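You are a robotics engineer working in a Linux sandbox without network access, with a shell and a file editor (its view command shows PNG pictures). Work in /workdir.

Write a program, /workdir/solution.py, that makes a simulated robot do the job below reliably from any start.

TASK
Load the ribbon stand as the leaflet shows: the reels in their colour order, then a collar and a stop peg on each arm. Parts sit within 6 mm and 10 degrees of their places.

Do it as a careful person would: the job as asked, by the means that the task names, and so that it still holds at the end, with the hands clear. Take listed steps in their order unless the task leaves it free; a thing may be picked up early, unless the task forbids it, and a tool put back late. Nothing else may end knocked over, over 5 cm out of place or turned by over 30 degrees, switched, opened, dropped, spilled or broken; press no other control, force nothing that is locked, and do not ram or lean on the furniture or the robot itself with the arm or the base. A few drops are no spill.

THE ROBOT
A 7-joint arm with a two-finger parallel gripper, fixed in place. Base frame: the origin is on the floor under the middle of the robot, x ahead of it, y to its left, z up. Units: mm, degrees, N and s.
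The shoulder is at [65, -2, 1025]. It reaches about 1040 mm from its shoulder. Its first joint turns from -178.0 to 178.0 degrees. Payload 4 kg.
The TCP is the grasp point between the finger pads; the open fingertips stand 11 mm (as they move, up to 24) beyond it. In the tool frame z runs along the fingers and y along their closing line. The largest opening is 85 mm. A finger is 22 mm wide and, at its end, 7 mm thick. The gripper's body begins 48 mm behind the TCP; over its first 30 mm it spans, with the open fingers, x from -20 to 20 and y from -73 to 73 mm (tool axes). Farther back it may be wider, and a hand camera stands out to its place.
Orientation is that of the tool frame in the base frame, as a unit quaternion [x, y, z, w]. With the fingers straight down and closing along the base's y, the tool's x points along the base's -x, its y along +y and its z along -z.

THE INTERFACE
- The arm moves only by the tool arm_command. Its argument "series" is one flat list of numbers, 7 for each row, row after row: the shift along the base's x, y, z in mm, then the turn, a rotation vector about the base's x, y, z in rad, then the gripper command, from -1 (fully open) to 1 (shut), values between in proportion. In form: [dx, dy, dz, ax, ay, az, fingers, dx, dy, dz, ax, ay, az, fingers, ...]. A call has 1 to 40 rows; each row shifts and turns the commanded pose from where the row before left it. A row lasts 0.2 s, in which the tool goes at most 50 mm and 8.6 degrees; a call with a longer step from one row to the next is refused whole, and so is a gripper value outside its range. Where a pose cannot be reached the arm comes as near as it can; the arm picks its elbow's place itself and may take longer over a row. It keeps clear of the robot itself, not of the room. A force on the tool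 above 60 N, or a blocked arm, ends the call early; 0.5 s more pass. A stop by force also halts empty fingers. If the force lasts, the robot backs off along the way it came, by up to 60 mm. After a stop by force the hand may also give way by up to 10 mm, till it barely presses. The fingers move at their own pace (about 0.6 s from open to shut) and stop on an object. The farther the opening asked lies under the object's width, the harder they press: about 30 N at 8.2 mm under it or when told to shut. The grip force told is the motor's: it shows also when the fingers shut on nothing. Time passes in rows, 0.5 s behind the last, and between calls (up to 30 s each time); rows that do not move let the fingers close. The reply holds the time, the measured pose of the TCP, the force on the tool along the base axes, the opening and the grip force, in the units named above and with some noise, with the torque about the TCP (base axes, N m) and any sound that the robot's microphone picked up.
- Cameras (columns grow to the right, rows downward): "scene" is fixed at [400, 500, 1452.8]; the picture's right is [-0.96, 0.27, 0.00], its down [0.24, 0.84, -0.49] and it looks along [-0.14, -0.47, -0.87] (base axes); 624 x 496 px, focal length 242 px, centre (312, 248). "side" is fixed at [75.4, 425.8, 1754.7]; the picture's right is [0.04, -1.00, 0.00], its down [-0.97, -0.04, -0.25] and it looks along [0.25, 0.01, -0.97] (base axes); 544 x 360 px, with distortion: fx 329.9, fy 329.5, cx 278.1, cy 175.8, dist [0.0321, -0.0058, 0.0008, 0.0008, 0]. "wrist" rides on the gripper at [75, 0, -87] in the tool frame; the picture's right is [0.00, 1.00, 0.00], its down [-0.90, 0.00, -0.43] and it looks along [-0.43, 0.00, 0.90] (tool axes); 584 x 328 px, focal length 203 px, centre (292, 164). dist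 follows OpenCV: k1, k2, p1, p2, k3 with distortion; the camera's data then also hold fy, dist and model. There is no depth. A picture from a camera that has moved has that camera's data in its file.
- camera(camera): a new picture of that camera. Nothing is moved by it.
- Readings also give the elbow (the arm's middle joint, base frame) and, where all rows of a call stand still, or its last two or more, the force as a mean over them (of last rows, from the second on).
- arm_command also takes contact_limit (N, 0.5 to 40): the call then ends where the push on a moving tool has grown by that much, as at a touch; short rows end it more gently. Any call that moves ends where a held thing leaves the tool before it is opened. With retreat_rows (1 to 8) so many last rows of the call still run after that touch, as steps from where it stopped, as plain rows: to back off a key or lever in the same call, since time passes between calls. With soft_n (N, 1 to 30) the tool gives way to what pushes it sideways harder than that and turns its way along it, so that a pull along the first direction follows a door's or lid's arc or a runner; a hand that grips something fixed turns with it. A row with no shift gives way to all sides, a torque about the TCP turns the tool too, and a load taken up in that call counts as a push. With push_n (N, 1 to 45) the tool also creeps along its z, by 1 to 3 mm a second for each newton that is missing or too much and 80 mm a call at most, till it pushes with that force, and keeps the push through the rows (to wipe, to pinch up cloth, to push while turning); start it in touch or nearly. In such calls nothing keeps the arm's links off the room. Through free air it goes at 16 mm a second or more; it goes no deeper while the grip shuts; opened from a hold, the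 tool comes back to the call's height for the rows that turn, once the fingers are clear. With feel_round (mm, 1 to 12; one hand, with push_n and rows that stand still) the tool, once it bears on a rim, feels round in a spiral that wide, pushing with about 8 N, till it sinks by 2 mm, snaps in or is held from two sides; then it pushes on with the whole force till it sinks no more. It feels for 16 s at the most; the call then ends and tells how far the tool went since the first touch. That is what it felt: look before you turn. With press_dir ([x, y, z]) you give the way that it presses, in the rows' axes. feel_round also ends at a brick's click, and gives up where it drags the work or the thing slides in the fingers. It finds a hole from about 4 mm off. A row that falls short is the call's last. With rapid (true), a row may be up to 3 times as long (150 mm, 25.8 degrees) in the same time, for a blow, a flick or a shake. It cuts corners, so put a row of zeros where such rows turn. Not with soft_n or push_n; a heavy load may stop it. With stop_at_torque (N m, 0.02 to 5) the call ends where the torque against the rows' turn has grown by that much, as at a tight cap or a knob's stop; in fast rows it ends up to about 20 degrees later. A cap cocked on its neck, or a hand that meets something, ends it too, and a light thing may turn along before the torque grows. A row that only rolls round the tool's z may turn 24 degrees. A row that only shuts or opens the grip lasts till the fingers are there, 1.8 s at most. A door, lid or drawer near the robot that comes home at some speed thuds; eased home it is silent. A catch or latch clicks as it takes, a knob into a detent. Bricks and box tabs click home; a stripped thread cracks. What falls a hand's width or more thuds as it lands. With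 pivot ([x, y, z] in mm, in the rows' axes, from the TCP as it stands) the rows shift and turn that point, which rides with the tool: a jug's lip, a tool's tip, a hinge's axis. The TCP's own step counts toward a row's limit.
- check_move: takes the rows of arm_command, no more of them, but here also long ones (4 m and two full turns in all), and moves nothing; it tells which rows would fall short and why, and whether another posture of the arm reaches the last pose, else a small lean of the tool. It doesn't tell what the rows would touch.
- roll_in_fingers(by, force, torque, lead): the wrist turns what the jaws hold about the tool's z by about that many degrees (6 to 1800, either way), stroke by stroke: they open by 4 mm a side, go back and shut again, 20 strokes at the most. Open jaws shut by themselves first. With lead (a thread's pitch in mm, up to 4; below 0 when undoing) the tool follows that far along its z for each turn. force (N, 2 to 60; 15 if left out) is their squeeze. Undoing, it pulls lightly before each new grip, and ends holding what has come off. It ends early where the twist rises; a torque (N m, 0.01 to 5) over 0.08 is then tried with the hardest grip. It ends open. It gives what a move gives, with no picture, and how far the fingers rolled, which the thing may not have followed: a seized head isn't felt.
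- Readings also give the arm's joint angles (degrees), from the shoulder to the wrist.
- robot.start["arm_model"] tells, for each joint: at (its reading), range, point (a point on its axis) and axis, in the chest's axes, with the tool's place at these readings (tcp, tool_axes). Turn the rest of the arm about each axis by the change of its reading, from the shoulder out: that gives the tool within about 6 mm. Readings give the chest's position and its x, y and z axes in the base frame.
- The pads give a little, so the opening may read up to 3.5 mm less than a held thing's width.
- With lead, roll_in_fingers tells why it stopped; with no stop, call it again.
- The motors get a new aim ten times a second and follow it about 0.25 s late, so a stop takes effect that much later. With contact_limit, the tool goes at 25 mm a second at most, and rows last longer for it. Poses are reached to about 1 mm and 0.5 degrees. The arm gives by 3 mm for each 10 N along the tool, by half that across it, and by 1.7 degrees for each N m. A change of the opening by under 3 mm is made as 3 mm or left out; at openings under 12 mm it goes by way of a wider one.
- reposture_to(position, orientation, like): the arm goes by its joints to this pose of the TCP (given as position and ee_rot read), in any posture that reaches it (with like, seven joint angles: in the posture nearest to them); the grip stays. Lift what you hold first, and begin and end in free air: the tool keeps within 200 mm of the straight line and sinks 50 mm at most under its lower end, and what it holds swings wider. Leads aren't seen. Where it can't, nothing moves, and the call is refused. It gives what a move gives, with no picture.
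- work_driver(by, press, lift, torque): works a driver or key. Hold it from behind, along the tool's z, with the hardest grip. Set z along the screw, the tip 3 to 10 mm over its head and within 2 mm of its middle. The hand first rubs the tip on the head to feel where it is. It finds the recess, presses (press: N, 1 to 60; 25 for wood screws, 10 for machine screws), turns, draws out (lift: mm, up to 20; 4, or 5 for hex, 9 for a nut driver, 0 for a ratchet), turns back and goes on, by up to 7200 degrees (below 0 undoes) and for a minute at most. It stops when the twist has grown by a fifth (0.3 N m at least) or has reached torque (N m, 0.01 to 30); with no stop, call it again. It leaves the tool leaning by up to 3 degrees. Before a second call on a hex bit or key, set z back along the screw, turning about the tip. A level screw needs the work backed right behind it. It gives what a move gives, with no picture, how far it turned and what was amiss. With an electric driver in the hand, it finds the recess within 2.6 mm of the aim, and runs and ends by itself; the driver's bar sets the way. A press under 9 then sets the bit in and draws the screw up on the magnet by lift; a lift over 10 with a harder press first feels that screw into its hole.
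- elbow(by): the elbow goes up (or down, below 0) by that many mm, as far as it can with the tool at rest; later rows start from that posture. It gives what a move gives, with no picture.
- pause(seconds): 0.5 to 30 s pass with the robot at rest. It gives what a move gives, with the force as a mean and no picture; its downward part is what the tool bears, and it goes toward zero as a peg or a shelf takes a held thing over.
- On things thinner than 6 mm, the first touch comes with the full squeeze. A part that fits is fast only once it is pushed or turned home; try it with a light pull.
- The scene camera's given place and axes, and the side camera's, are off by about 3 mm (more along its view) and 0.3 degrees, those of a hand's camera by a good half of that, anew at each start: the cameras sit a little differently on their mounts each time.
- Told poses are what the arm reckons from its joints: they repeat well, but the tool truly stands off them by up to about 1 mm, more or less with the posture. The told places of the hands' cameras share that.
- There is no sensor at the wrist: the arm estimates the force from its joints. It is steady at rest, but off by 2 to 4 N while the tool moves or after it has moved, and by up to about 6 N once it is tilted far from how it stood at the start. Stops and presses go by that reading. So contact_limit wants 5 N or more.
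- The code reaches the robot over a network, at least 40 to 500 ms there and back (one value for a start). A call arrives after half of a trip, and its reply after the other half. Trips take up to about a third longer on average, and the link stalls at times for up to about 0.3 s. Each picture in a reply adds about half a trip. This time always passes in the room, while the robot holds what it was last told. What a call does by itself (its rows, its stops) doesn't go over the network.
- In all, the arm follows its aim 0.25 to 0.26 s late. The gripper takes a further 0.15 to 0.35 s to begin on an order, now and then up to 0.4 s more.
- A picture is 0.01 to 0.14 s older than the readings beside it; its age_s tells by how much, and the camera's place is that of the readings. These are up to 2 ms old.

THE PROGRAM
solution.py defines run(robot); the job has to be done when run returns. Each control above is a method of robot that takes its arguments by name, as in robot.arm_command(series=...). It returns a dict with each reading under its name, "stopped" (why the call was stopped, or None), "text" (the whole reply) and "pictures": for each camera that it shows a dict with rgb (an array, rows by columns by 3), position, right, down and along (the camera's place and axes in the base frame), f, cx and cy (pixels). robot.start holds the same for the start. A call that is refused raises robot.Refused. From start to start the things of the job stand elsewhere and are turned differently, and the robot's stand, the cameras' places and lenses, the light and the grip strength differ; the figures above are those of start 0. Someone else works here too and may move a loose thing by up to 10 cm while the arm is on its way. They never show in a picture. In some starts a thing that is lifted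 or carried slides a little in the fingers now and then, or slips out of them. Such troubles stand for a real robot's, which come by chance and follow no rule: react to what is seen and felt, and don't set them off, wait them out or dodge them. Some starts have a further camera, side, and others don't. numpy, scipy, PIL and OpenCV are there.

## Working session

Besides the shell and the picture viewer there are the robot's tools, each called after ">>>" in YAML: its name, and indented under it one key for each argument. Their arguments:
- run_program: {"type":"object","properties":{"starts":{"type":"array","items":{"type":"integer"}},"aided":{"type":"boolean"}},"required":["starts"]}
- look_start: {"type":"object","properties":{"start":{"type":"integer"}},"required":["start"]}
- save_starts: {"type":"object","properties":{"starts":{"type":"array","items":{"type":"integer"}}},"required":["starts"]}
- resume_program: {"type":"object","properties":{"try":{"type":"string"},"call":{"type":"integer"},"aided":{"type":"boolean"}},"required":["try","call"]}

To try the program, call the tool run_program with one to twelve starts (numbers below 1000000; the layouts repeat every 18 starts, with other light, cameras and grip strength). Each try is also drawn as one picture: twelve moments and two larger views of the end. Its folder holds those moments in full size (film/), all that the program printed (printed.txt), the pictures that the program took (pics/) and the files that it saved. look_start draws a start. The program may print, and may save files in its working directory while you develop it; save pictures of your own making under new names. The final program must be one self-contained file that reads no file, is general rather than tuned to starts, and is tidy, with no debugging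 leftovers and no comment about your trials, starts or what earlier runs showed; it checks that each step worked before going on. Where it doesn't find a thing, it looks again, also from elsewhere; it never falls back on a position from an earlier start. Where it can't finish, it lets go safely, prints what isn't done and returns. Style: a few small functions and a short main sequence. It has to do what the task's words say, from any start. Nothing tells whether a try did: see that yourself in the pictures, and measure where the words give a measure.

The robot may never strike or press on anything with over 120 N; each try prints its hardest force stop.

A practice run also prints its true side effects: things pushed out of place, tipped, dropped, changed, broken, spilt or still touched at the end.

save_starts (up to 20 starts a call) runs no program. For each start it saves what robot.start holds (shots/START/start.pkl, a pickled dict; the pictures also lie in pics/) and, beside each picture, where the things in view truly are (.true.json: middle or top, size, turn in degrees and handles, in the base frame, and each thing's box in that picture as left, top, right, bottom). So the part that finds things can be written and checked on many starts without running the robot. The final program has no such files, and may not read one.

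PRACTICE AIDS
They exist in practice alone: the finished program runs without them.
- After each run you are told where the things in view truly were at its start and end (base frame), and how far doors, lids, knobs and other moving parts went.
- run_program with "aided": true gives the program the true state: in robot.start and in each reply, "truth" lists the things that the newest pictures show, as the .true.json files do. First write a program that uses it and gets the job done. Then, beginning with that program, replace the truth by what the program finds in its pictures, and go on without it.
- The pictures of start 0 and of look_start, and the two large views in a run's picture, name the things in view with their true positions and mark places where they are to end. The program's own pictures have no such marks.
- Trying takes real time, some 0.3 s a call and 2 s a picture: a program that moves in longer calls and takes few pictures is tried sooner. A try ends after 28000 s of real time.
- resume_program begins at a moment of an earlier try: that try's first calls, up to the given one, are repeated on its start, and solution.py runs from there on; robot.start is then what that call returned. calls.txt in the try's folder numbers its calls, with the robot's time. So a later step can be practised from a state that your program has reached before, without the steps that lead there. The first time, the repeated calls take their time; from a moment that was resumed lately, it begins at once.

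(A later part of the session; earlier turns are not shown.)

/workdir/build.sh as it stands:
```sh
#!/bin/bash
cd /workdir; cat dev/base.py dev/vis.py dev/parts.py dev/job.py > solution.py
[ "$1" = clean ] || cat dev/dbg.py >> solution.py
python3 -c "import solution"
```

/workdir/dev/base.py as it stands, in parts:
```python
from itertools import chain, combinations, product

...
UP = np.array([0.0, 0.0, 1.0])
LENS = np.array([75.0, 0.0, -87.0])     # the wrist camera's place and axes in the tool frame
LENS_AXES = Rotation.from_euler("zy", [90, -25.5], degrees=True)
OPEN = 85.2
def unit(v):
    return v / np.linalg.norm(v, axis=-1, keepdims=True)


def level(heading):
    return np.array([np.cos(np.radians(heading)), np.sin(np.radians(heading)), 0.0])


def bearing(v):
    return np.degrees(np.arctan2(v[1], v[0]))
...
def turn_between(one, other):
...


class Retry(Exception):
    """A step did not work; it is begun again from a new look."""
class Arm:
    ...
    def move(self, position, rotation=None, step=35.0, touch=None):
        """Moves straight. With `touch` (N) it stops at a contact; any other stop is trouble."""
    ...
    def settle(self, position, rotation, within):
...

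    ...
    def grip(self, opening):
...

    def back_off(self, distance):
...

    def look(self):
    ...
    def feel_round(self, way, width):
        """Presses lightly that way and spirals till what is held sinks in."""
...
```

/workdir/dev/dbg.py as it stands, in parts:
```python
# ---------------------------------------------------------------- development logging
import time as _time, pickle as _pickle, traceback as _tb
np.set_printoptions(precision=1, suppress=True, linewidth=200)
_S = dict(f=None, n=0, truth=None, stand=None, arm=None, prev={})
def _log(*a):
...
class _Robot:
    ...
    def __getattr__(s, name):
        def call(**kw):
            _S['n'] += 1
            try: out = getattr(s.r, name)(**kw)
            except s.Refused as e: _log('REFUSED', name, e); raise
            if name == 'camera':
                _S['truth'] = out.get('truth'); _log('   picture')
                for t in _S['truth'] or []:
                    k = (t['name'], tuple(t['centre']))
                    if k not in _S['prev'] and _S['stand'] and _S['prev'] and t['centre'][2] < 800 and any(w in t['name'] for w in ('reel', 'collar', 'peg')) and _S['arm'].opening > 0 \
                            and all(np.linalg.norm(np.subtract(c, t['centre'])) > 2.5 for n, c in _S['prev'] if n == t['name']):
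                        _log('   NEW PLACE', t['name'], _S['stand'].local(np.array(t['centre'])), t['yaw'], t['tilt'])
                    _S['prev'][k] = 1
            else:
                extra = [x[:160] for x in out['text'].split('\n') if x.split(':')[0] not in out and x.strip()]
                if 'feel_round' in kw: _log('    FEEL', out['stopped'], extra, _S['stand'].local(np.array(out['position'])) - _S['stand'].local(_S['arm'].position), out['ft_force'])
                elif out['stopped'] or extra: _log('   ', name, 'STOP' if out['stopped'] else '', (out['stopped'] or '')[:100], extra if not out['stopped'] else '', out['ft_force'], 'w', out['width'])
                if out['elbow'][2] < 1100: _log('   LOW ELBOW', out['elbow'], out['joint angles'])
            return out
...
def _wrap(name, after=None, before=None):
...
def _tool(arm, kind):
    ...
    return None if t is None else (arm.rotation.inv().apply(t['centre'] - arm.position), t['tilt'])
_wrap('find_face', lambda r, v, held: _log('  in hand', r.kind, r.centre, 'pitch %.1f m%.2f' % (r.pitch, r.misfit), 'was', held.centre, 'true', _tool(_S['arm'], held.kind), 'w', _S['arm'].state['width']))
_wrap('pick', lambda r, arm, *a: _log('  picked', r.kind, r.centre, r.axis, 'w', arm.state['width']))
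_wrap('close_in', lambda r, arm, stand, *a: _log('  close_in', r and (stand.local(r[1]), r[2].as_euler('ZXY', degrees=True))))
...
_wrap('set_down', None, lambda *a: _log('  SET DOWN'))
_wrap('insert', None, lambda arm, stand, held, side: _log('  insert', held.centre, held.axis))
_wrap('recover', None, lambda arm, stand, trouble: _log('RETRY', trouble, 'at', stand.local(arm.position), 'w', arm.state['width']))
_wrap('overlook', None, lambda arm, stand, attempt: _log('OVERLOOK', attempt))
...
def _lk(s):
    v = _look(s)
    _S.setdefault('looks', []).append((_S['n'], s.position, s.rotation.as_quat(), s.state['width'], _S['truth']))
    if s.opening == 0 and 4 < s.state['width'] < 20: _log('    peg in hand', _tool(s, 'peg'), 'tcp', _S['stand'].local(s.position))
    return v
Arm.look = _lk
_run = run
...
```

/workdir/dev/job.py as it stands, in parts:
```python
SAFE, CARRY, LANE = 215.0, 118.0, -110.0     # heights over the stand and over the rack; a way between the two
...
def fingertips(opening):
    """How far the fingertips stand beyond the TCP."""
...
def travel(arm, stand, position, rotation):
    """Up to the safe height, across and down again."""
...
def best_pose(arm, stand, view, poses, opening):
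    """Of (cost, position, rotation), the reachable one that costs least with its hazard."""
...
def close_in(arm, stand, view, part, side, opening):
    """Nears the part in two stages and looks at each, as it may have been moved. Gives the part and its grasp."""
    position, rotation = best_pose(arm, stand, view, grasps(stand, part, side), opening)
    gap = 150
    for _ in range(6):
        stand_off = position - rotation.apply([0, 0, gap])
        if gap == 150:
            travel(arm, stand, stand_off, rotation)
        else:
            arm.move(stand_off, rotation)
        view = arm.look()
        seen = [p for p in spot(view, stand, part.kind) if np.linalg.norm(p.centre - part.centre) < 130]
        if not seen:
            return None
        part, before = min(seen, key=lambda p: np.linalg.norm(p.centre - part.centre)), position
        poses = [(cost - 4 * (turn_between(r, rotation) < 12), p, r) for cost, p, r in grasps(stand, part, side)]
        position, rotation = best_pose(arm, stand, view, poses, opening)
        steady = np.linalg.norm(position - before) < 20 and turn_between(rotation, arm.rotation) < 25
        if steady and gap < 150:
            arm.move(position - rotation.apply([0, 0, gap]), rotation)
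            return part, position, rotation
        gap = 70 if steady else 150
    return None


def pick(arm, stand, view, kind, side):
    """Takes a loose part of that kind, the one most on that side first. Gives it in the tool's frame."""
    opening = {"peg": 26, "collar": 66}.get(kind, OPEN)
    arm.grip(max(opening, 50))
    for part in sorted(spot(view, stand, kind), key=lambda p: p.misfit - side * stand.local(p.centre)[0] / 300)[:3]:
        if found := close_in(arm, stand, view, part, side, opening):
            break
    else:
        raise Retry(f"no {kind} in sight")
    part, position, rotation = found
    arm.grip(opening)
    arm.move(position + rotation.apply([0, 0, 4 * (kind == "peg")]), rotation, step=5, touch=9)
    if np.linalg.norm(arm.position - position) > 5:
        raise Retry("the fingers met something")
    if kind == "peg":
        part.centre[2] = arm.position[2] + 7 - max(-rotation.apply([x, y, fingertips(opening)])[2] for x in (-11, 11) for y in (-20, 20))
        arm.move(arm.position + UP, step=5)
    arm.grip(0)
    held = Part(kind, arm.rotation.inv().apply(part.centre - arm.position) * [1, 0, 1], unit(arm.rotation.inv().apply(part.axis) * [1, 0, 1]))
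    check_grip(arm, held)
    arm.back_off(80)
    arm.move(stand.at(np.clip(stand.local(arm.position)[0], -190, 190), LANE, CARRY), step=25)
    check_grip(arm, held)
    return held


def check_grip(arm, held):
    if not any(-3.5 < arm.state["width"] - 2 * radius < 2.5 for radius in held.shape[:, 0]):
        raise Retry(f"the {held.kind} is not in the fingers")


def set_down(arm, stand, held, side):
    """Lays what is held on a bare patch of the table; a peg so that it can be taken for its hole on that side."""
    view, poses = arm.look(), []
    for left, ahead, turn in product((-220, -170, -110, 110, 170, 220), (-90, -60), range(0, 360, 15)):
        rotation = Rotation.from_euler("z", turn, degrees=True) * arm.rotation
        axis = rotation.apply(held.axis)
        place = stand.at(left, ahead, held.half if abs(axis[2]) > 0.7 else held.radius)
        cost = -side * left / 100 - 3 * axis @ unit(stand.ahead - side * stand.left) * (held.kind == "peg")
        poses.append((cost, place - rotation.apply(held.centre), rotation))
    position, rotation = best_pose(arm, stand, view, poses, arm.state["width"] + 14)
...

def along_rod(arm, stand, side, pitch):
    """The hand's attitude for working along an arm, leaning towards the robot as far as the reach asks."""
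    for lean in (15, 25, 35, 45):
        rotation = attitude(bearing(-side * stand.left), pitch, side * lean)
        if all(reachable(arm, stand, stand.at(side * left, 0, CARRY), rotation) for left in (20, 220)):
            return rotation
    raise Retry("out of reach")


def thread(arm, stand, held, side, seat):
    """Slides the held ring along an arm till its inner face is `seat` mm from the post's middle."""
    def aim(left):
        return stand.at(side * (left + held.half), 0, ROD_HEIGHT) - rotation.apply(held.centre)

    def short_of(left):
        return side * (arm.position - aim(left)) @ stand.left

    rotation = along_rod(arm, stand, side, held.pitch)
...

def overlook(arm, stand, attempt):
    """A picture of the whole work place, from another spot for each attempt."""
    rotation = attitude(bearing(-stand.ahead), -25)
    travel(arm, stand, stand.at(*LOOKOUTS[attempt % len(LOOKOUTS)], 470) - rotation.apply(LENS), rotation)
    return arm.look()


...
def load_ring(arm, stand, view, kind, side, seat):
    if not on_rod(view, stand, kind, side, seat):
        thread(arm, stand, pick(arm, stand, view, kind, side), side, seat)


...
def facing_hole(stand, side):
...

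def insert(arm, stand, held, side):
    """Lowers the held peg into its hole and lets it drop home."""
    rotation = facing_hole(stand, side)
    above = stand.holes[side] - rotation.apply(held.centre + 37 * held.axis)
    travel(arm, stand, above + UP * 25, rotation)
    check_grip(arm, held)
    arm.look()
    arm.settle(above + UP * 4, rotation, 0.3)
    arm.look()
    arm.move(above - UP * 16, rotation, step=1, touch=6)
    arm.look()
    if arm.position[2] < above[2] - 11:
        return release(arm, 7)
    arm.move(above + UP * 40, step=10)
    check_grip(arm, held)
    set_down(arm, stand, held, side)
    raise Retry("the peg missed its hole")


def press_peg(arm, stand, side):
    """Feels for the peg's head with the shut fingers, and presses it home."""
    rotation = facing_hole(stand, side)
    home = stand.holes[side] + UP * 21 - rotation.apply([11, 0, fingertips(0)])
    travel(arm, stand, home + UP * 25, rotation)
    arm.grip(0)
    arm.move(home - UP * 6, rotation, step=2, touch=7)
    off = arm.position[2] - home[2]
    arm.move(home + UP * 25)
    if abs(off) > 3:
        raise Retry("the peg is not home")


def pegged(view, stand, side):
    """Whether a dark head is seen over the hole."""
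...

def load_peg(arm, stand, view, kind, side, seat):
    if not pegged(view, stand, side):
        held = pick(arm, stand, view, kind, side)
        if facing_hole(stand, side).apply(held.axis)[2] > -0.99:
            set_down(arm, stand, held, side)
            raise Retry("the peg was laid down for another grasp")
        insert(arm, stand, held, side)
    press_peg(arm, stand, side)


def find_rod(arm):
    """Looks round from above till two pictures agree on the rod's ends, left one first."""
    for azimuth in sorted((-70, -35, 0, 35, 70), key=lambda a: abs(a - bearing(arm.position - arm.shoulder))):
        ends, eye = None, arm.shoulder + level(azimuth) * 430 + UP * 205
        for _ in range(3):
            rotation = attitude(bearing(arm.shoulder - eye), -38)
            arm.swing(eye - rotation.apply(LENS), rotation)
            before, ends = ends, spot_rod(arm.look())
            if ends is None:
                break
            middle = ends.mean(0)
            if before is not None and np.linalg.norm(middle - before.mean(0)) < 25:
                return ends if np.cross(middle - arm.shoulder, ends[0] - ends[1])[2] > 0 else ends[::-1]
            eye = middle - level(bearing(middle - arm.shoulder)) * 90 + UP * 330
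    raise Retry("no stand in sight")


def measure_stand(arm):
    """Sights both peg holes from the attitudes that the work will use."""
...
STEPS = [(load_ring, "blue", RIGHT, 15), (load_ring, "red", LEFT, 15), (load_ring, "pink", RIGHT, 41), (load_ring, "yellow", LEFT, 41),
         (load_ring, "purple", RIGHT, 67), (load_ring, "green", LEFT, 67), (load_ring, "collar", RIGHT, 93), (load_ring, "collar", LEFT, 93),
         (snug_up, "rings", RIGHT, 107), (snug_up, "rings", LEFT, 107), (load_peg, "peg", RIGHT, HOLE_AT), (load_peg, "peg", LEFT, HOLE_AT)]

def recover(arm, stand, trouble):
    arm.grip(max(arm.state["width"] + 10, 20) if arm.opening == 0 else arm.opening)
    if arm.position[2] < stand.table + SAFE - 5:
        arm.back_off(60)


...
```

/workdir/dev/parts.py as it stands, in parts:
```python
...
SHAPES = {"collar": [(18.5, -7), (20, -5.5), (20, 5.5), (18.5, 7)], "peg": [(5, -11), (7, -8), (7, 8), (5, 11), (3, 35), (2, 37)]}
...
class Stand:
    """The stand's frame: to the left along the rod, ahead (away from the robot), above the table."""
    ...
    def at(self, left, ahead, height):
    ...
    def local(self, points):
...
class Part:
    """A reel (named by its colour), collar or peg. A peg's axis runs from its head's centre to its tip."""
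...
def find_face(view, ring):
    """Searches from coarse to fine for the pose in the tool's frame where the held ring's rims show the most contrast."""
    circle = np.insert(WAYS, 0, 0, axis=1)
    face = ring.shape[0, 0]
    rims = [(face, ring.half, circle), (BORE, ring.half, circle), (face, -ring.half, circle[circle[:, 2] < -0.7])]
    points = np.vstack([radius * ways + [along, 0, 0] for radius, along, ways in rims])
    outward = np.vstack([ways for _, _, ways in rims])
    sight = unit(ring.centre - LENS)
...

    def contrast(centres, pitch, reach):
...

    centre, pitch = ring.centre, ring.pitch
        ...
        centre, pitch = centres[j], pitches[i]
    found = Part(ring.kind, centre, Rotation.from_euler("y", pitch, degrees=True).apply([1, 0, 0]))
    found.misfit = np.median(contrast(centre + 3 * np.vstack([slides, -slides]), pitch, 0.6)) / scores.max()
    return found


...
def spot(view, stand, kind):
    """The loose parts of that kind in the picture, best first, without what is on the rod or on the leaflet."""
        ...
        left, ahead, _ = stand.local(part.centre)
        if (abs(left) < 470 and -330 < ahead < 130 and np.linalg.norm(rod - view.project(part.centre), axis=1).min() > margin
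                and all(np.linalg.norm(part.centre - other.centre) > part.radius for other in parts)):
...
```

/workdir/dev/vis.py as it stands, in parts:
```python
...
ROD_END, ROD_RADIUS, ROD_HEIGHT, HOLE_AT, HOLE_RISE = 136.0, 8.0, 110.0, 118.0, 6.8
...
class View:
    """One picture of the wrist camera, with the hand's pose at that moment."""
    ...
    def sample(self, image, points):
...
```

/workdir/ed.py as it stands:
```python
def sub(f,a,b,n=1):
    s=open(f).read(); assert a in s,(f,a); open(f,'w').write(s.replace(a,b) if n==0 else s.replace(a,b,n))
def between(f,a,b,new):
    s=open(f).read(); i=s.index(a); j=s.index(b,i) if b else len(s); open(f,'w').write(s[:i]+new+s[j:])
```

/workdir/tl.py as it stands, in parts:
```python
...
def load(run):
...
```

```bash
cd /workdir && cat >> tl.py <<'EOF'
ORDER=['red','yellow','green','blue','pink','purple']
def told_view(f):
    c=geo.load(f); R=Rotation.from_matrix(np.transpose([c[k] for k in ('right','down','along')]))*LENS_AXES.inv()
    return View(c,c['position']-R.apply(LENS),R)
def truth(s):
    T={}
    for cam in ('wrist','side','scene'):
        try: things=json.load(open(f'shots/{s%18}/pics/000_{cam}.true.json'))['things']
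        except FileNotFoundError: continue
        for t in things: T[tuple(t['centre'])]=t
    T=list(T.values()); u=level(135); out=[]
    R=sorted([t for t in T if 'reel' in t['name']],key=lambda t:-np.dot(t['centre'],u))
    for t,k in zip(R,['pink','red','green','purple','yellow','blue']): out.append(Part(k,np.array(t['centre']),u))
    for t in T:
        if 'collar' in t['name']: out.append(Part('collar',np.array(t['centre']),u))
        if 'peg' in t['name']: d=level(t['yaw']+90); out.append(Part('peg',np.array(t['centre'])-13*d,d))
    c=np.mean([t['centre'] for t in R],0)+166*level(45); c[2]=846.8
    return out,Stand(np.array([c+118*u,c-118*u]))
def compare(v,T,st,kinds):
    o=[]
    for k in kinds:
        for p in spot(v,st,k):
            t=min([t for t in T if t.kind==k],key=lambda t:np.linalg.norm(t.centre-p.centre)); e=np.linalg.norm((t.centre-p.centre)[:2])
            a=np.degrees(np.arccos(np.clip(t.axis@p.axis if k=='peg' else abs(t.axis@p.axis),-1,1)))
            o.append((f'{k[:3]} {e:.0f} {a:.0f}d' if e<20 else f'FALSE {k} {st.local(p.centre)[:2].round()}')+f' m{p.misfit:.1f}')
    return ' | '.join(o)
EOF
cat > t8.py <<'EOF'
from tl import *
for s in range(36,48):
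    View.white=None; View.mount=np.zeros(6); T,st=truth(s)
    f=sorted(glob.glob(f'runs/009_start{s}/pics/*wrist.png'))[4]
    t0=time.time(); v=told_view(f); print(s,compare(v,T,st,sys.argv[1:]),round(time.time()-t0,1))
EOF
python3 t8.py peg collar
```

```text
36 peg 1 3d m0.4 | peg 0 8d m0.4 | FALSE peg [-137. -164.] m1.2 | FALSE peg [-267. -171.] m2.4 | col 2 2d m0.6 | FALSE collar [-463.  -27.] m0.7 | col 3 10d m0.7 | FALSE collar [  96. -177.] m1.4 0.7
37 peg 4 1d m0.3 | peg 5 2d m0.4 | FALSE peg [ 112. -165.] m1.1 | FALSE peg [-217. -160.] m1.5 | col 2 0d m0.5 | FALSE collar [-289. -168.] m1.3 | FALSE collar [ 112. -175.] m1.6 0.4
38 peg 5 6d m0.3 | peg 2 1d m0.4 | FALSE peg [ -88. -160.] m0.9 | FALSE peg [-140. -165.] m1.0 | FALSE peg [-203. -164.] m2.2 | FALSE collar [  95. -186.] m0.4 | col 2 11d m0.6 | col 2 0d m0.7 | FALSE collar [-465.  -27.] m0.8 0.6
39 peg 3 1d m0.6 | peg 2 0d m0.7 | FALSE peg [-144. -164.] m1.1 | FALSE peg [ -88. -174.] m1.6 | FALSE peg [-209. -154.] m2.4 | col 6 0d m0.5 | col 1 0d m0.7 | FALSE collar [-461.  -27.] m0.8 | FALSE collar [-173. -164.] m1.1 0.7
40 peg 2 5d m0.8 | FALSE peg [ 107. -163.] m0.9 | FALSE peg [-154. -165.] m1.5 | FALSE peg [-219. -162.] m2.2 | col 2 1d m0.4 | FALSE collar [-163. -147.] m1.2 | FALSE collar [-291. -163.] m1.3 | FALSE collar [ 100. -174.] m1.7 0.4
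41 peg 3 2d m0.4 | peg 4 4d m0.5 | FALSE peg [-273. -169.] m1.3 | FALSE peg [-144. -166.] m1.5 | col 5 1d m0.4 | col 3 0d m0.8 | FALSE collar [  84. -173.] m1.5 0.9
42 peg 1 2d m0.5 | peg 3 3d m0.7 | FALSE peg [-274. -175.] m1.0 | FALSE peg [-144. -170.] m1.0 | FALSE peg [ -91. -173.] m1.5 | col 3 6d m0.4 | col 5 6d m0.5 | FALSE collar [-465.  -21.] m0.7 | FALSE collar [  89. -151.] m0.8 0.6
43 peg 1 2d m0.3 | peg 2 4d m0.5 | FALSE peg [-156. -167.] m1.7 | col 4 1d m0.4 | col 6 0d m1.1 | FALSE collar [-165. -149.] m1.2 | FALSE collar [-294. -165.] m1.3 | FALSE collar [ 110. -173.] m1.5 0.4
44 peg 3 1d m0.4 | peg 3 5d m0.5 | FALSE peg [-154. -167.] m1.5 | FALSE peg [ 111. -167.] m1.5 | FALSE collar [-49. 104.] m0.5 | FALSE collar [ 50. 120.] m0.7 | col 5 13d m0.9 | col 4 11d m1.4 | FALSE collar [-292. -166.] m1.4 | FALSE collar [  94. -149.] m1.9 0.6
45 peg 3 2d m0.3 | peg 5 2d m0.3 | FALSE peg [ -95. -160.] m1.3 | FALSE peg [-218. -154.] m1.5 | col 2 7d m0.6 | FALSE collar [  90. -190.] m0.6 | col 9 0d m0.7 | FALSE collar [  -3. -198.] m1.6 0.5
46 peg 2 1d m0.3 | col 2 14d m0.5 | col 1 6d m0.6 | FALSE collar [  96. -195.] m0.8 | FALSE collar [-162. -147.] m1.2 0.6
47 peg 4 2d m0.4 | peg 2 9d m0.7 | FALSE peg [ 104. -166.] m2.0 | FALSE peg [-221. -170.] m2.1 | FALSE peg [-160. -169.] m2.4 | col 3 0d m0.3 | FALSE collar [-166. -184.] m1.0 | FALSE collar [-293. -167.] m1.1 | FALSE collar [ 105. -162.] m1.5 | col 5 0d m1.5 | FALSE collar [389.  87.] m2.0 0.7
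```

```bash
cd /workdir && grep -h "spot" runs/012_start1/log.txt runs/010_start0/log.txt | grep -v "eye 4\|spot peg" | sed 's/^\[[0-9 s]*\] *spot //; s/\[[^]]*\] ax [-0-9/]*//g' | awk 'NR<=22 || NR%4==0' | cut -c1-120
```

```text
blue eye 281  m0.25 err [ 0.7 -0.8 -1. ]
blue eye 200  m0.28 err [ 0.4 -0.9 -1. ]
red eye 281  m0.37 err [-0.8 -1.2 -1. ]
red eye 199  m0.41 err [-0.5 -1.2 -1. ]
pink eye 280  m0.36 err [-0.6 -2.1 -1. ]
pink eye 199  m0.68 err [-0.6 -1.4 -1. ]
yellow eye 280  m0.78 err [ 1.  -0.6 -1. ]
yellow eye 199  m0.75 err [ 0.6  0.1 -1. ]
purple eye 280  m0.37 err [ 0.4 -0.7 -1. ]
purple eye 199  m0.23 err [ 1.2 -1.  -1. ]
green eye 280  m0.62 err [ 0.2 -0.6 -1. ]
green eye 199  m0.43 err [ 0.6 -0.5 -1. ]
collar eye 190 
collar eye 270  m0.33 err [ 1.3 -1.3 -1. ]
collar eye 192  m0.32 err [ 0.9 -0.7 -1. ]
collar eye 271  m0.18 err [-0.8 -1.4 -1. ] |  m1.72 err [  77.1 -192.9 -100. ] |  m1.74 err [ 100.4 -191.9  -85. ]
collar eye 191  m0.15 err [-1.6 -1.3 -1. ]
blue eye 271  m0.34 err [-1.   0.1 -1.9]
blue eye 192  m0.28 err [-0.6  0.  -1.9]
red eye 273  m0.54 err [-2.3  0.9 -1.9]
red eye 192  m0.39 err [-1.8  0.6 -1.9]
pink eye 272  m0.42 err [-2.2  1.1 -1.9]
yellow eye 272  m0.95 err [-1.3  0.2 -1.9]
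green eye 273  m0.59 err [-1.9  0.7 -1.9]
collar eye 263  m0.24 err [-2.4 -0.   2.1]
collar eye 263  m0.30 err [-1.3  0.5  2.1]
collar eye 183  m0.33 err [-2.5  0.6  2.1]
collar eye 263  m0.28 err [-1.8  0.6  2.1]
collar eye 263  m0.27 err [-1.7  0.   2.1]
collar eye 264  m0.25 err [-1.5  0.7  2.1] |  m1.55 err [-52.7 -73.4   2.1]
collar eye 263  m0.25 err [-1.1 -0.1  2.1] |  m0.99 err [-332.9 -203.1  -85.9] |  m1.25 err [ 100.5 -190.2  -85.9] |  m1
```

```bash
cd /workdir && python3 - <<'EOF'
from ed import *
sub('dev/base.py','from itertools','from contextlib import suppress\nfrom itertools')
sub('dev/parts.py','abs(left) < 470 and -330 < ahead < 130','abs(left) < 430 and -330 < ahead < 75')
J='dev/job.py'
sub(J,'''        seen = [p for p in spot(view, stand, part.kind) if np.linalg.norm(p.centre - part.centre) < 130]
        if not seen:
            return None
        part, before = min(seen, key=lambda p: np.linalg.norm(p.centre - part.centre)), position
''','''        seen = [p for p in spot(view, stand, part.kind) if p.misfit < (0.95 if p.kind in SHAPES else 2)]
        if not seen:
            return None
        part, before = min(seen, key=lambda p: p.misfit + np.linalg.norm(p.centre - part.centre) / 150), position
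''')
between(J,'def pick(','def along_rod','''def pick(arm, stand, view, kind, side):
    """Takes a loose part of that kind, the one most on that side first, and brings it in front of the stand."""
    opening = {"peg": 26, "collar": 66}.get(kind, OPEN)
    arm.grip(max(opening, 50))
    for part in sorted(spot(view, stand, kind), key=lambda p: p.misfit - side * stand.local(p.centre)[0] / 500)[:3]:
        if found := close_in(arm, stand, view, part, side, opening):
            break
    else:
        raise Retry(f"no {kind} in sight")
    part, position, rotation = found
    arm.grip(opening)
    arm.move(position + rotation.apply([0, 0, 4 * (kind == "peg")]), rotation, step=5, touch=9)
    if np.linalg.norm(arm.position - position) > 5:
        raise Retry("the fingers met something")
    if kind == "peg":
        part.centre[2] = arm.position[2] + 7 - max(-rotation.apply([x, y, fingertips(opening)])[2] for x in (-11, 11) for y in (-20, 20))
        arm.move(arm.position + UP, step=5)
    arm.grip(0)
    centre, axis = arm.rotation.inv().apply([part.centre - arm.position, part.axis]) * [1, 0, 1]
    arm.held = Part(kind, centre, unit(axis))
    check_grip(arm)
    arm.back_off(80)
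    arm.move(stand.at(np.clip(stand.local(arm.position)[0], -190, 190), LANE, CARRY), step=25)
    check_grip(arm)


def check_grip(arm):
    if not any(-3.5 < arm.state["width"] - 2 * radius < 2.5 for radius in arm.held.shape[:, 0]):
        raise Retry(f"the {arm.held.kind} is not in the fingers")


def set_down(arm, stand, view, side):
    """Lays what is held on a bare patch of the table; a peg so that it can be taken for its hole on that side."""
    held, poses = arm.held, []
    patch = np.array([(x, y, 0) for x, y in product(range(-42, 43, 3), repeat=2) if np.hypot(x, y) < 43])
    for left, ahead in product(range(-260, 261, 40), (-90, -65)):
        saturation, value = (view.sample(channel, stand.at(left, ahead, 5) + patch) for channel in view.hsv[1:])
        cover = 1 - np.mean((saturation < 0.2) & (value > 0.6 * np.percentile(view.hsv[2], 70)))
        for turn in range(0, 360, 15):
            rotation = Rotation.from_euler("z", turn, degrees=True) * arm.rotation
            axis = rotation.apply(held.axis)
            place = stand.at(left, ahead, held.half if abs(axis[2]) > 0.7 else held.radius)
            liking = axis @ unit(stand.ahead - side * stand.left) if held.kind == "peg" else abs(axis @ stand.left)
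            poses.append((100 * cover + abs(left - side * 200) / 100 - 3 * liking, place - rotation.apply(held.centre), rotation))
    position, rotation = best_pose(arm, stand, view, poses, arm.state["width"] + 14)
    travel(arm, stand, position + UP * 45, rotation)
    let_go(arm, 55)


def release(arm, by):
    if arm.opening == 0:
        arm.grip(min(OPEN, arm.state["width"] + by))
    arm.held = None
    arm.back_off(60)


def let_go(arm, depth):
    """Lowers what is held till it rests on something, and opens."""
    arm.move(arm.position - UP * depth, step=4, touch=7)
    release(arm, 14)


''')
between(J,'def thread(','def overlook','''def thread(arm, stand, side, seat):
    """Slides the held ring along an arm till its inner face is `seat` mm from the post's middle."""
    def aim(left):
        return stand.at(side * (left + arm.held.half), 0, ROD_HEIGHT) - rotation.apply(arm.held.centre)

    def gap():
        return side * (arm.position - aim(seat)) @ stand.left

    rotation = along_rod(arm, stand, side, arm.held.pitch)
    if turn_between(rotation, arm.rotation) > 45:
        travel(arm, stand, aim(ROD_END + 45), rotation)
    else:
        arm.move(aim(ROD_END + 45) + LANE * stand.ahead, rotation, step=25)
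        arm.move(aim(ROD_END + 45), rotation, step=25)
    for _ in range(3):
        arm.held = find_face(arm.look(), arm.held)
        if not -15 < arm.held.pitch < 40:
            break
        rotation = along_rod(arm, stand, side, arm.held.pitch)
        arm.settle(aim(ROD_END + 6), rotation, 0.7)
        arm.move(aim(seat - 3), rotation, step=5, touch=10)
        check_grip(arm)
        if gap() > 5:
            arm.feel_round(-side * stand.left, 4)
            arm.move(arm.position - side * (gap() + 3) * stand.left, step=5, touch=10)
            check_grip(arm)
        if gap() < 5:
            return release(arm, 18)
        arm.move(arm.position + side * (ROD_END + 45 - seat - gap()) * stand.left, step=10)
        check_grip(arm)
    raise Retry(f"the {arm.held.kind} did not go on")


''')
sub(J,'thread(arm, stand, pick(arm, stand, view, kind, side), side, seat)','pick(arm, stand, view, kind, side)\n        thread(arm, stand, side, seat)')
between(J,'def insert(','def press_peg','''def insert(arm, stand, side):
    """Lowers the held peg into its hole and lets it drop home."""
    rotation = facing_hole(stand, side)
    above = stand.holes[side] - rotation.apply(arm.held.centre + 37 * arm.held.axis)
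    travel(arm, stand, above + UP * 25, rotation)
    check_grip(arm)
    arm.settle(above + UP * 5, rotation, 0.3)
    arm.move(above - UP * 16, rotation, step=1, touch=6)
    if arm.position[2] > above[2] - 11:
        arm.move(above + UP * 40, step=10)
        raise Retry("the peg missed its hole")
    release(arm, 7)


''')
between(J,'def load_peg(','def find_rod','''def load_peg(arm, stand, view, kind, side, seat):
    if not pegged(view, stand, side):
        pick(arm, stand, view, kind, side)
        if facing_hole(stand, side).apply(arm.held.axis)[2] > -0.99:
            raise Retry("the peg needs another grasp")
        insert(arm, stand, side)
    press_peg(arm, stand, side)


''')
between(J,'def recover(',None,'''def recover(arm, stand, view, side):
    """Gets the hand empty and clear. What it holds is laid down, unless it is round the rod."""
    if arm.held:
        left, ahead, height = stand.local(arm.position + arm.rotation.apply(arm.held.centre))
        with suppress(Retry, arm.robot.Refused):
            check_grip(arm)
            if abs(left) > ROD_END + arm.held.half or np.hypot(ahead, height - ROD_HEIGHT) > 12:
                return set_down(arm, stand, view, side)
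    with suppress(Retry, arm.robot.Refused):
        if arm.opening == 0 and arm.state["width"] > 3:
            return let_go(arm, 250)
    with suppress(Retry, arm.robot.Refused):
        release(arm, 14)


def carry_out(arm, stand, action, kind, side, seat):
    """Tries a step till it has worked, each time from a new look. Gives the last trouble if it never does."""
    view = None
    for attempt in range(10):
        try:
            arm.grip(OPEN)
            view = overlook(arm, stand, attempt)
            return action(arm, stand, view, kind, side, seat)
        except (Retry, arm.robot.Refused) as trouble:
            reason = str(trouble)
            recover(arm, stand, view, side)
    return reason


def run(robot):
    arm = Arm(robot)
    stand = measure_stand(arm)
    for action, kind, side, seat in STEPS:
        if trouble := carry_out(arm, stand, action, kind, side, seat):
            print("not done:", kind, side, trouble)
            return
    overlook(arm, stand, 0)
''')
sub('dev/parts.py','''    found = Part(ring.kind, centre, Rotation.from_euler("y", pitch, degrees=True).apply([1, 0, 0]))
    found.misfit = np.median(contrast(centre + 3 * np.vstack([slides, -slides]), pitch, 0.6)) / scores.max()
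    return found
''','''    return Part(ring.kind, centre * [1, 0, 1], Rotation.from_euler("y", pitch, degrees=True).apply([1, 0, 0]))
''')
D='dev/dbg.py'
sub(D,"""_wrap('pick', lambda r, arm, *a: _log('  picked', r.kind, r.centre, r.axis, 'w', arm.state['width']))""","""_wrap('pick', lambda r, arm, *a: _log('  picked', arm.held.kind, arm.held.centre, arm.held.axis, 'w', arm.state['width']))""")
sub(D,"""_wrap('insert', None, lambda arm, stand, held, side: _log('  insert', held.centre, held.axis))""","""_wrap('insert', None, lambda arm, stand, side: _log('  insert'))""")
sub(D,"""lambda arm, stand, trouble: _log('RETRY', trouble,""","""lambda arm, stand, *a: _log('RETRY', str(_sys.exc_info()[1])[:90],""")
sub(D,"import time as _time,","import sys as _sys, time as _time,")
sub(D,"'pitch %.1f m%.2f' % (r.pitch, r.misfit)","'pitch %.1f' % r.pitch")
sub(D,"""    if s.opening == 0 and 4 < s.state['width'] < 20: _log('    peg in hand', _tool(s, 'peg'), 'tcp', _S['stand'].local(s.position))
    return v
Arm.look = _lk""","""    return v
Arm.look = _lk
_settle = Arm.settle
def _se(s, *a):
    _settle(s, *a)
    if s.held and s.held.kind == 'peg' and s.robot.start.get('truth'):
        s.look(); _log('    peg in hand', _tool(s, 'peg'), 'est', s.held.centre + 13 * s.held.axis, 'tcp', _S['stand'].local(s.position))
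Arm.settle = _se""")
sub(D,"(out['stopped'] or '')[:100]","(out['stopped'] or '').replace('the force on the tool changed by as much as was asked', 'touch').split(';')[0][:100]")
sub(D,"out['stopped'], extra, _S['stand'].local(np","(out['stopped'] or '')[:70], _S['stand'].local(np")
EOF
./build.sh
cat > rep.py <<'EOF'
import sys,re,glob
for d in sorted(glob.glob(f'runs/{sys.argv[1]}_start*')):
    L=open(d+'/log.txt').read().split('\n'); print('==',d)
    for l in L:
        if re.search(sys.argv[2] if len(sys.argv)>2 else 'RETRY|FEEL|REFUSED|NEW PLACE|Traceback|LOW ELBOW|\] stand |peg in hand|END',l): print(l.replace('array','').replace('narrow ribbon ','')[:190])
EOF
```

```text
(no output)
```

>>> run_program:
  starts: [1,2,3,4]
  aided: true

```text
start 1: the program ran to its end; ended at 833 s after 488 calls; force stops 0; side effects: none; picture: runs/014_start1/film.png
truly, at the start (base frame, mm): narrow ribbon reel middle [368.0, 429.0, 763.0], turned 130.0 degrees; narrow ribbon reel middle [584.0, 212.0, 763.0], turned 130.0 degrees; narrow ribbon reel middle [409.0, 387.0, 763.0], turned 130.0 degrees; narrow ribbon reel middle [625.0, 171.0, 763.0], turned 130.0 degrees; narrow ribbon reel middle [327.0, 470.0, 763.0], turned 130.0 degrees; narrow ribbon reel middle [543.0, 253.0, 763.0], turned 130.0 degrees; wooden collar middle [286.0, 511.0, 754.0], turned -49.0 degrees; stop peg middle [479.0, 189.0, 737.0], turned 168.0 degrees; wooden collar middle [666.0, 130.0, 754.0], turned -49.0 degrees; stop peg middle [468.0, 469.0, 737.0], turned 11.0 degrees
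truly, at the end (base frame, mm): narrow ribbon reel middle [573.0, 457.0, 838.0], turned 45.0 degrees; narrow ribbon reel middle [554.0, 475.0, 838.0], turned 45.0 degrees; narrow ribbon reel middle [536.0, 494.0, 838.0], turned 45.0 degrees; narrow ribbon reel middle [612.0, 417.0, 838.0], turned 45.0 degrees; narrow ribbon reel middle [631.0, 399.0, 838.0], turned 45.0 degrees; narrow ribbon reel middle [649.0, 380.0, 838.0], turned 45.0 degrees; wooden collar middle [522.0, 508.0, 838.0], turned 45.0 degrees; stop peg middle [578.0, 258.0, 737.0], turned -43.0 degrees; wooden collar middle [663.0, 366.0, 838.0], turned 45.0 degrees; stop peg middle [676.0, 353.0, 844.0], turned -169.0 degrees
truly, parts that move: light switch rocker turns from -7 (shut) to 7 (open) degrees: 7 at the start, 7 to 7 on the way, 7 at the end
not done: peg 1 no peg in sight

start 2: the program ran to its end; ended at 632 s after 403 calls; force stops 0; side effects: none; picture: runs/014_start2/film.png
truly, at the start (base frame, mm): narrow ribbon reel middle [262.0, 535.0, 763.0], turned 130.0 degrees; narrow ribbon reel middle [478.0, 318.0, 763.0], turned 130.0 degrees; narrow ribbon reel middle [303.0, 494.0, 763.0], turned 130.0 degrees; narrow ribbon reel middle [519.0, 277.0, 763.0], turned 130.0 degrees; narrow ribbon reel middle [221.0, 576.0, 763.0], turned 130.0 degrees; narrow ribbon reel middle [437.0, 359.0, 763.0], turned 130.0 degrees; wooden collar middle [180.0, 617.0, 754.0], turned -49.0 degrees; stop peg middle [467.0, 455.0, 737.0], turned -154.0 degrees; wooden collar middle [560.0, 236.0, 754.0], turned -49.0 degrees; stop peg middle [118.0, 567.0, 737.0], turned -79.0 degrees
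truly, at the end (base frame, mm): narrow ribbon reel middle [467.0, 563.0, 838.0], turned 45.0 degrees; narrow ribbon reel middle [448.0, 581.0, 838.0], turned -135.0 degrees; narrow ribbon reel middle [430.0, 600.0, 838.0], turned -135.0 degrees; narrow ribbon reel middle [506.0, 523.0, 838.0], turned 45.0 degrees; narrow ribbon reel middle [525.0, 505.0, 838.0], turned 45.0 degrees; narrow ribbon reel middle [543.0, 486.0, 838.0], turned -135.0 degrees; wooden collar middle [416.0, 614.0, 838.0], turned 45.0 degrees; stop peg middle [570.0, 459.0, 844.0], turned 168.0 degrees; wooden collar middle [557.0, 472.0, 838.0], turned 45.0 degrees; stop peg middle [118.0, 567.0, 737.0], turned -79.0 degrees
truly, parts that move: light switch rocker turns from -7 (shut) to 7 (open) degrees: 7 at the start, 7 to 7 on the way, 7 at the end
not done: peg 1 it found no way there; nothing moved

start 3: the program ran to its end; ended at 987 s after 523 calls; force stops 0; side effects: none; picture: runs/014_start3/film.png
truly, at the start (base frame, mm): narrow ribbon reel middle [262.0, 464.0, 763.0], turned 130.0 degrees; narrow ribbon reel middle [478.0, 247.0, 763.0], turned 130.0 degrees; narrow ribbon reel middle [303.0, 423.0, 763.0], turned 130.0 degrees; narrow ribbon reel middle [519.0, 206.0, 763.0], turned 130.0 degrees; narrow ribbon reel middle [221.0, 505.0, 763.0], turned 130.0 degrees; narrow ribbon reel middle [437.0, 288.0, 763.0], turned 130.0 degrees; wooden collar middle [180.0, 546.0, 754.0], turned -49.0 degrees; stop peg middle [384.0, 241.0, 737.0], turned 80.0 degrees; wooden collar middle [560.0, 165.0, 754.0], turned -49.0 degrees; stop peg middle [342.0, 523.0, 737.0], turned -179.0 degrees
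truly, at the end (base frame, mm): narrow ribbon reel middle [467.0, 492.0, 838.0], turned 45.0 degrees; narrow ribbon reel middle [448.0, 511.0, 838.0], turned 45.0 degrees; narrow ribbon reel middle [430.0, 529.0, 838.0], turned 45.0 degrees; narrow ribbon reel middle [506.0, 453.0, 838.0], turned 45.0 degrees; narrow ribbon reel middle [525.0, 434.0, 838.0], turned 45.0 degrees; narrow ribbon reel middle [543.0, 416.0, 838.0], turned 45.0 degrees; wooden collar middle [416.0, 543.0, 838.0], turned -135.0 degrees; stop peg middle [544.0, 239.0, 737.0], turned 2.0 degrees; wooden collar middle [557.0, 402.0, 838.0], turned 45.0 degrees; stop peg middle [570.0, 389.0, 844.0], turned -173.0 degrees
truly, parts that move: light switch rocker turns from -7 (shut) to 7 (open) degrees: 7 at the start, 7 to 7 on the way, 7 at the end
not done: peg 1 no peg in sight

start 4: the program ran to its end; ended at 513 s after 284 calls; force stops 0; side effects: none; picture: runs/014_start4/film.png
truly, at the start (base frame, mm): narrow ribbon reel middle [368.0, 429.0, 763.0], turned 130.0 degrees; narrow ribbon reel middle [584.0, 212.0, 763.0], turned 130.0 degrees; narrow ribbon reel middle [409.0, 387.0, 763.0], turned 130.0 degrees; narrow ribbon reel middle [625.0, 171.0, 763.0], turned 130.0 degrees; narrow ribbon reel middle [327.0, 470.0, 763.0], turned 130.0 degrees; narrow ribbon reel middle [543.0, 253.0, 763.0], turned 130.0 degrees; wooden collar middle [286.0, 511.0, 754.0], turned -49.0 degrees; stop peg middle [414.0, 618.0, 737.0], turned -168.0 degrees; wooden collar middle [666.0, 130.0, 754.0], turned -49.0 degrees; stop peg middle [563.0, 95.0, 737.0], turned -80.0 degrees
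truly, at the end (base frame, mm): narrow ribbon reel middle [573.0, 457.0, 838.0], turned 45.0 degrees; narrow ribbon reel middle [554.0, 475.0, 838.0], turned 45.0 degrees; narrow ribbon reel middle [409.0, 387.0, 763.0], turned 130.0 degrees; narrow ribbon reel middle [612.0, 417.0, 838.0], turned 45.0 degrees; narrow ribbon reel middle [631.0, 399.0, 838.0], turned 45.0 degrees; narrow ribbon reel middle [544.0, 330.0, 743.0], turned -46.0 degrees; wooden collar middle [286.0, 511.0, 754.0], turned -49.0 degrees; stop peg middle [414.0, 618.0, 737.0], turned -168.0 degrees; wooden collar middle [666.0, 130.0, 754.0], turned -49.0 degrees; stop peg middle [563.0, 95.0, 737.0], turned -80.0 degrees; waxed holder block middle [794.0, -12.0, 746.0], turned 43.0 degrees; stick-on rosette middle [921.0, 80.0, 740.0], turned -45.0 degrees; waxed holder block middle [849.0, -66.0, 746.0], turned 45.0 degrees; leaflet middle [681.0, 668.0, 863.0], turned -33.0 degrees
truly, parts that move: light switch rocker turns from -7 (shut) to 7 (open) degrees: 7 at the start, 7 to 7 on the way, 7 at the end
not done: purple -1 the fingers met something
```

```bash
cd /workdir && python3 rep.py 014 'RETRY|FEEL|NEW PLACE|Traceback|LOW ELBOW|\] stand |peg in hand' | cut -c1-150
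```

```text
== runs/014_start1
[40 57s] stand [508.4, 519.52, 847.87] [674.88, 352.37, 847.93] table 731.10 mount [1.46, -0.69, -5.26, 0.27, 0.04, -0.18]
[162 255s]     FEEL stopped in row 1: it sank and bears again, or is held from two sides;  [47.7  0.3  0.4] [-0.4, -0.7, 0.5]
[277 447s] RETRY the peg needs another grasp at [ -88.  -111.3  117. ] w 14.1
[287 476s]    NEW PLACE stop peg [-206.9  -84.1    5.9] 5.0 90
[309 510s]     peg in hand (([ 1.2, -0. , 26.7]), 2) est [ 0.2  0.  26.4] tcp [-131.   -12.9  164.6]
[311 515s] RETRY the peg missed its hole at [-130.8  -13.9  199.7] w 13.7
[321 532s]    NEW PLACE stop peg [-115.  -114.     5.9] 128.0 90
[334 555s] RETRY the peg needs another grasp at [-115.6 -109.9  117.2] w 13.7
[345 581s]    NEW PLACE stop peg [-209.7  -78.5    5.9] -5.0 90
[356 599s] RETRY the peg is not in the fingers at [-224.   -93.9   23.2] w 0.0
[362 609s]    NEW PLACE stop peg [-139.7 -117.5    5.9] 23.0 90
[381 642s]     peg in hand (([-0.4, -1.1, 30.9]), 2) est [ 1.   0.  25.7] tcp [-130.3  -12.4  164.5]
[383 646s] RETRY the peg missed its hole at [-129.5  -12.7  199.9] w 14.1
[393 664s]    NEW PLACE stop peg [-116.4 -135.2    5.9] -43.0 90
[415 702s]     peg in hand (([-0.2, -0.5, 27.4]), 0) est [-0.2 -0.  26.3] tcp [-131.1  -13.4  164.3]
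[433 738s] RETRY no peg in sight at [-115.5 -121.7  175.9] w 50.3
[439 752s] RETRY no peg in sight at [-169.6 -231.1  359.5] w 50.3
[444 761s] RETRY no peg in sight at [ 170.2 -231.8  360.1] w 50.3
[449 768s] RETRY no peg in sight at [   0.4 -151.   359.4] w 50.3
[462 791s] RETRY no peg in sight at [-116.7 -121.4  175.4] w 50.3
[467 802s] RETRY no peg in sight at [ 280.  -131.5  359.5] w 50.3
[472 810s] RETRY no peg in sight at [  -0.2 -251.4  359.4] w 50.3
[477 816s] RETRY no peg in sight at [-169.6 -231.5  359.6] w 50.3
[482 824s] RETRY no peg in sight at [ 170.  -231.3  359.8] w 50.3
[487 831s] RETRY no peg in sight at [  -0.3 -151.2  359.8] w 50.3
== runs/014_start2
[41 53s] stand [404.73, 626.09, 847.31] [570.9, 458.93, 847.3] table 730.50 mount [0.06, -2.19, 1.41, 0.03, -0.11, 0.18]
[272 430s] RETRY the peg needs another grasp at [ -80.4 -109.5  118.1] w 13.7
[283 456s]    NEW PLACE stop peg [-205.1  -71.     6.5] 62.0 90
[296 476s] RETRY the peg needs another grasp at [-190.5 -110.3  118.2] w 14.0
[306 497s]    NEW PLACE stop peg [-132.2  -77.6    6.5] 0.0 90
[333 538s]     peg in hand (([ 0.7,  1.6, 27.9]), 0) est [ 1.1  0.  27.1] tcp [-131.1  -13.6  165.9]
[348 562s] RETRY it found no way there; nothing moved at [   0.1 -251.2  359. ] w 50.4
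[354 569s] RETRY it found no way there; nothing moved at [-169.9 -231.4  359.2] w 50.4
[360 578s] RETRY it found no way there; nothing moved at [ 170.4 -231.2  359.2] w 50.4
[366 584s] RETRY it found no way there; nothing moved at [   0.1 -151.1  358.8] w 50.4
[372 592s] RETRY it found no way there; nothing moved at [-279.9 -131.3  358.9] w 50.4
[378 601s] RETRY it found no way there; nothing moved at [ 279.9 -131.5  359.4] w 50.4
[384 608s] RETRY it found no way there; nothing moved at [  -0.  -251.3  359. ] w 50.4
[390 615s] RETRY it found no way there; nothing moved at [-170.1 -231.7  359.2] w 50.4
[396 623s] RETRY it found no way there; nothing moved at [ 169.7 -231.1  359.2] w 50.4
[402 630s] RETRY it found no way there; nothing moved at [   0.1 -151.6  358.9] w 50.4
== runs/014_start3
[40 62s] stand [402.96, 556.49, 847.9] [570.06, 389.94, 847.89] table 731.10 mount [-0.04, -0.62, -1.86, -0.07, -0.02, -0.16]
[233 402s]     FEEL  [-0.7 -2.8 -3.4] [-6.0, 6.1, -0.2]
[246 433s]     FEEL stopped in row 1: it sank and bears again, or is held from two sides;  [-7.8 -2.6  7. ] [-1.0, 0.7, -0.7]
[252 458s]     FEEL  [-0.6  1.4  9.4] [-6.3, 2.0, 1.4]
[254 474s] RETRY the collar did not go on at [183.    6.2 101.5] w 41.4
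[264 492s]    NEW PLACE wooden collar [214.6 -58.9  18.9] -135.0 90
[320 598s] RETRY the peg needs another grasp at [-102.2 -109.8  116.9] w 14.1
[330 624s]    NEW PLACE stop peg [-207.5  -84.3    5.9] 5.0 90
[345 651s] RETRY stopped in row 9: the held thing left the tool; the commanded pose is now the measured one at [-190.1 -109.7  215.5] w 0.0
[350 662s]    NEW PLACE stop peg [-141.8  -96.2    5.9] -33.0 90
[363 686s] RETRY the peg needs another grasp at [-144.3 -109.4  117.5] w 13.7
[373 709s]    NEW PLACE stop peg [-211.1  -80.8    5.9] 1.0 90
[386 734s] RETRY stopped in row 4: the held thing left the tool; the commanded pose is now the measured one at [-190.  -109.4  118.4] w 0.0
[392 746s]    NEW PLACE stop peg [-206.1 -125.3    5.9] 2.0 90
[409 772s] RETRY the peg needs another grasp at [ 160.2 -109.7  118.1] w 14.1
[419 796s]    NEW PLACE stop peg [-210.4  -56.     5.9] 0.0 90
[446 842s]     peg in hand (([ 2.5,  0.6, 26.5]), 0) est [ 1.2  0.  26.3] tcp [-130.2  -11.5  165.4]
[460 870s] RETRY no peg in sight at [  -0.2 -251.2  359.4] w 50.2
[470 884s] RETRY no peg in sight at [-196.2 -115.8   94.6] w 50.2
[476 896s] RETRY no peg in sight at [ 169.8 -231.2  359.2] w 50.2
[484 910s] RETRY no peg in sight at [-195.4 -114.9  175. ] w 50.2
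[489 917s] RETRY no peg in sight at [-279.9 -131.   359.7] w 50.2
[497 936s] RETRY no peg in sight at [  34.4 -101.5  150. ] w 50.2
[503 949s] RETRY no peg in sight at [   0.6 -251.1  359.5] w 50.2
[508 956s] RETRY no peg in sight at [-169.5 -231.3  358.9] w 50.2
[516 974s] RETRY no peg in sight at [ 72.1 -84.1 151.2] w 50.2
[522 986s] RETRY no peg in sight at [  -0.1 -151.6  359.8] w 50.2
== runs/014_start4
[40 58s] stand [509.3, 519.97, 847.1] [675.75, 352.97, 846.53] table 730.01 mount [0.58, -0.28, -1.8, -0.14, -0.05, -0.05]
[86 132s]     FEEL  [-80.3   0.2  -2.4] [-0.8, 3.3, 0.6]
[154 260s] RETRY stopped in row 1: the held thing left the tool; the commanded pose is now the measured one at [ -99.3 -109.9  117.8] w 1.7
[160 272s]    NEW PLACE reel [ -41.2 -109.5   13. ] -46.0 0
[169 287s] RETRY the fingers met something at [ -64.2 -131.    34.3] w 84.4
[183 320s] RETRY the fingers met something at [ -64.2 -130.9   34.8] w 84.8
[197 347s] RETRY the fingers met something at [ -59.7 -125.8   30.5] w 84.8
[211 372s] RETRY the fingers met something at [ -67.6 -134.6   37.6] w 84.8
[227 402s] RETRY the fingers met something at [ -77.3 -145.4   41.8] w 85.3
[241 428s] RETRY the fingers met something at [ -69.5 -138.2   38.9] w 84.8
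[255 452s] RETRY the fingers met something at [ -70.1 -139.1   39.2] w 84.8
[269 484s] RETRY the fingers met something at [ -59.4 -125.8   30.2] w 84.4
[283 512s] RETRY the fingers met something at [ -70.6 -138.3   39. ] w 84.8/workdir/rep.py:5: SyntaxWarning: invalid escape sequence '\]'
  if re.search(sys.argv[2] if len(sys.argv)>2 else 'RETRY|FEEL|REFUSED|NEW PLACE|Traceback|LOW ELBOW|\] stand |peg in hand|END',l): print(l.replace('array','').replace('narrow ribbon ','')[:190])
```

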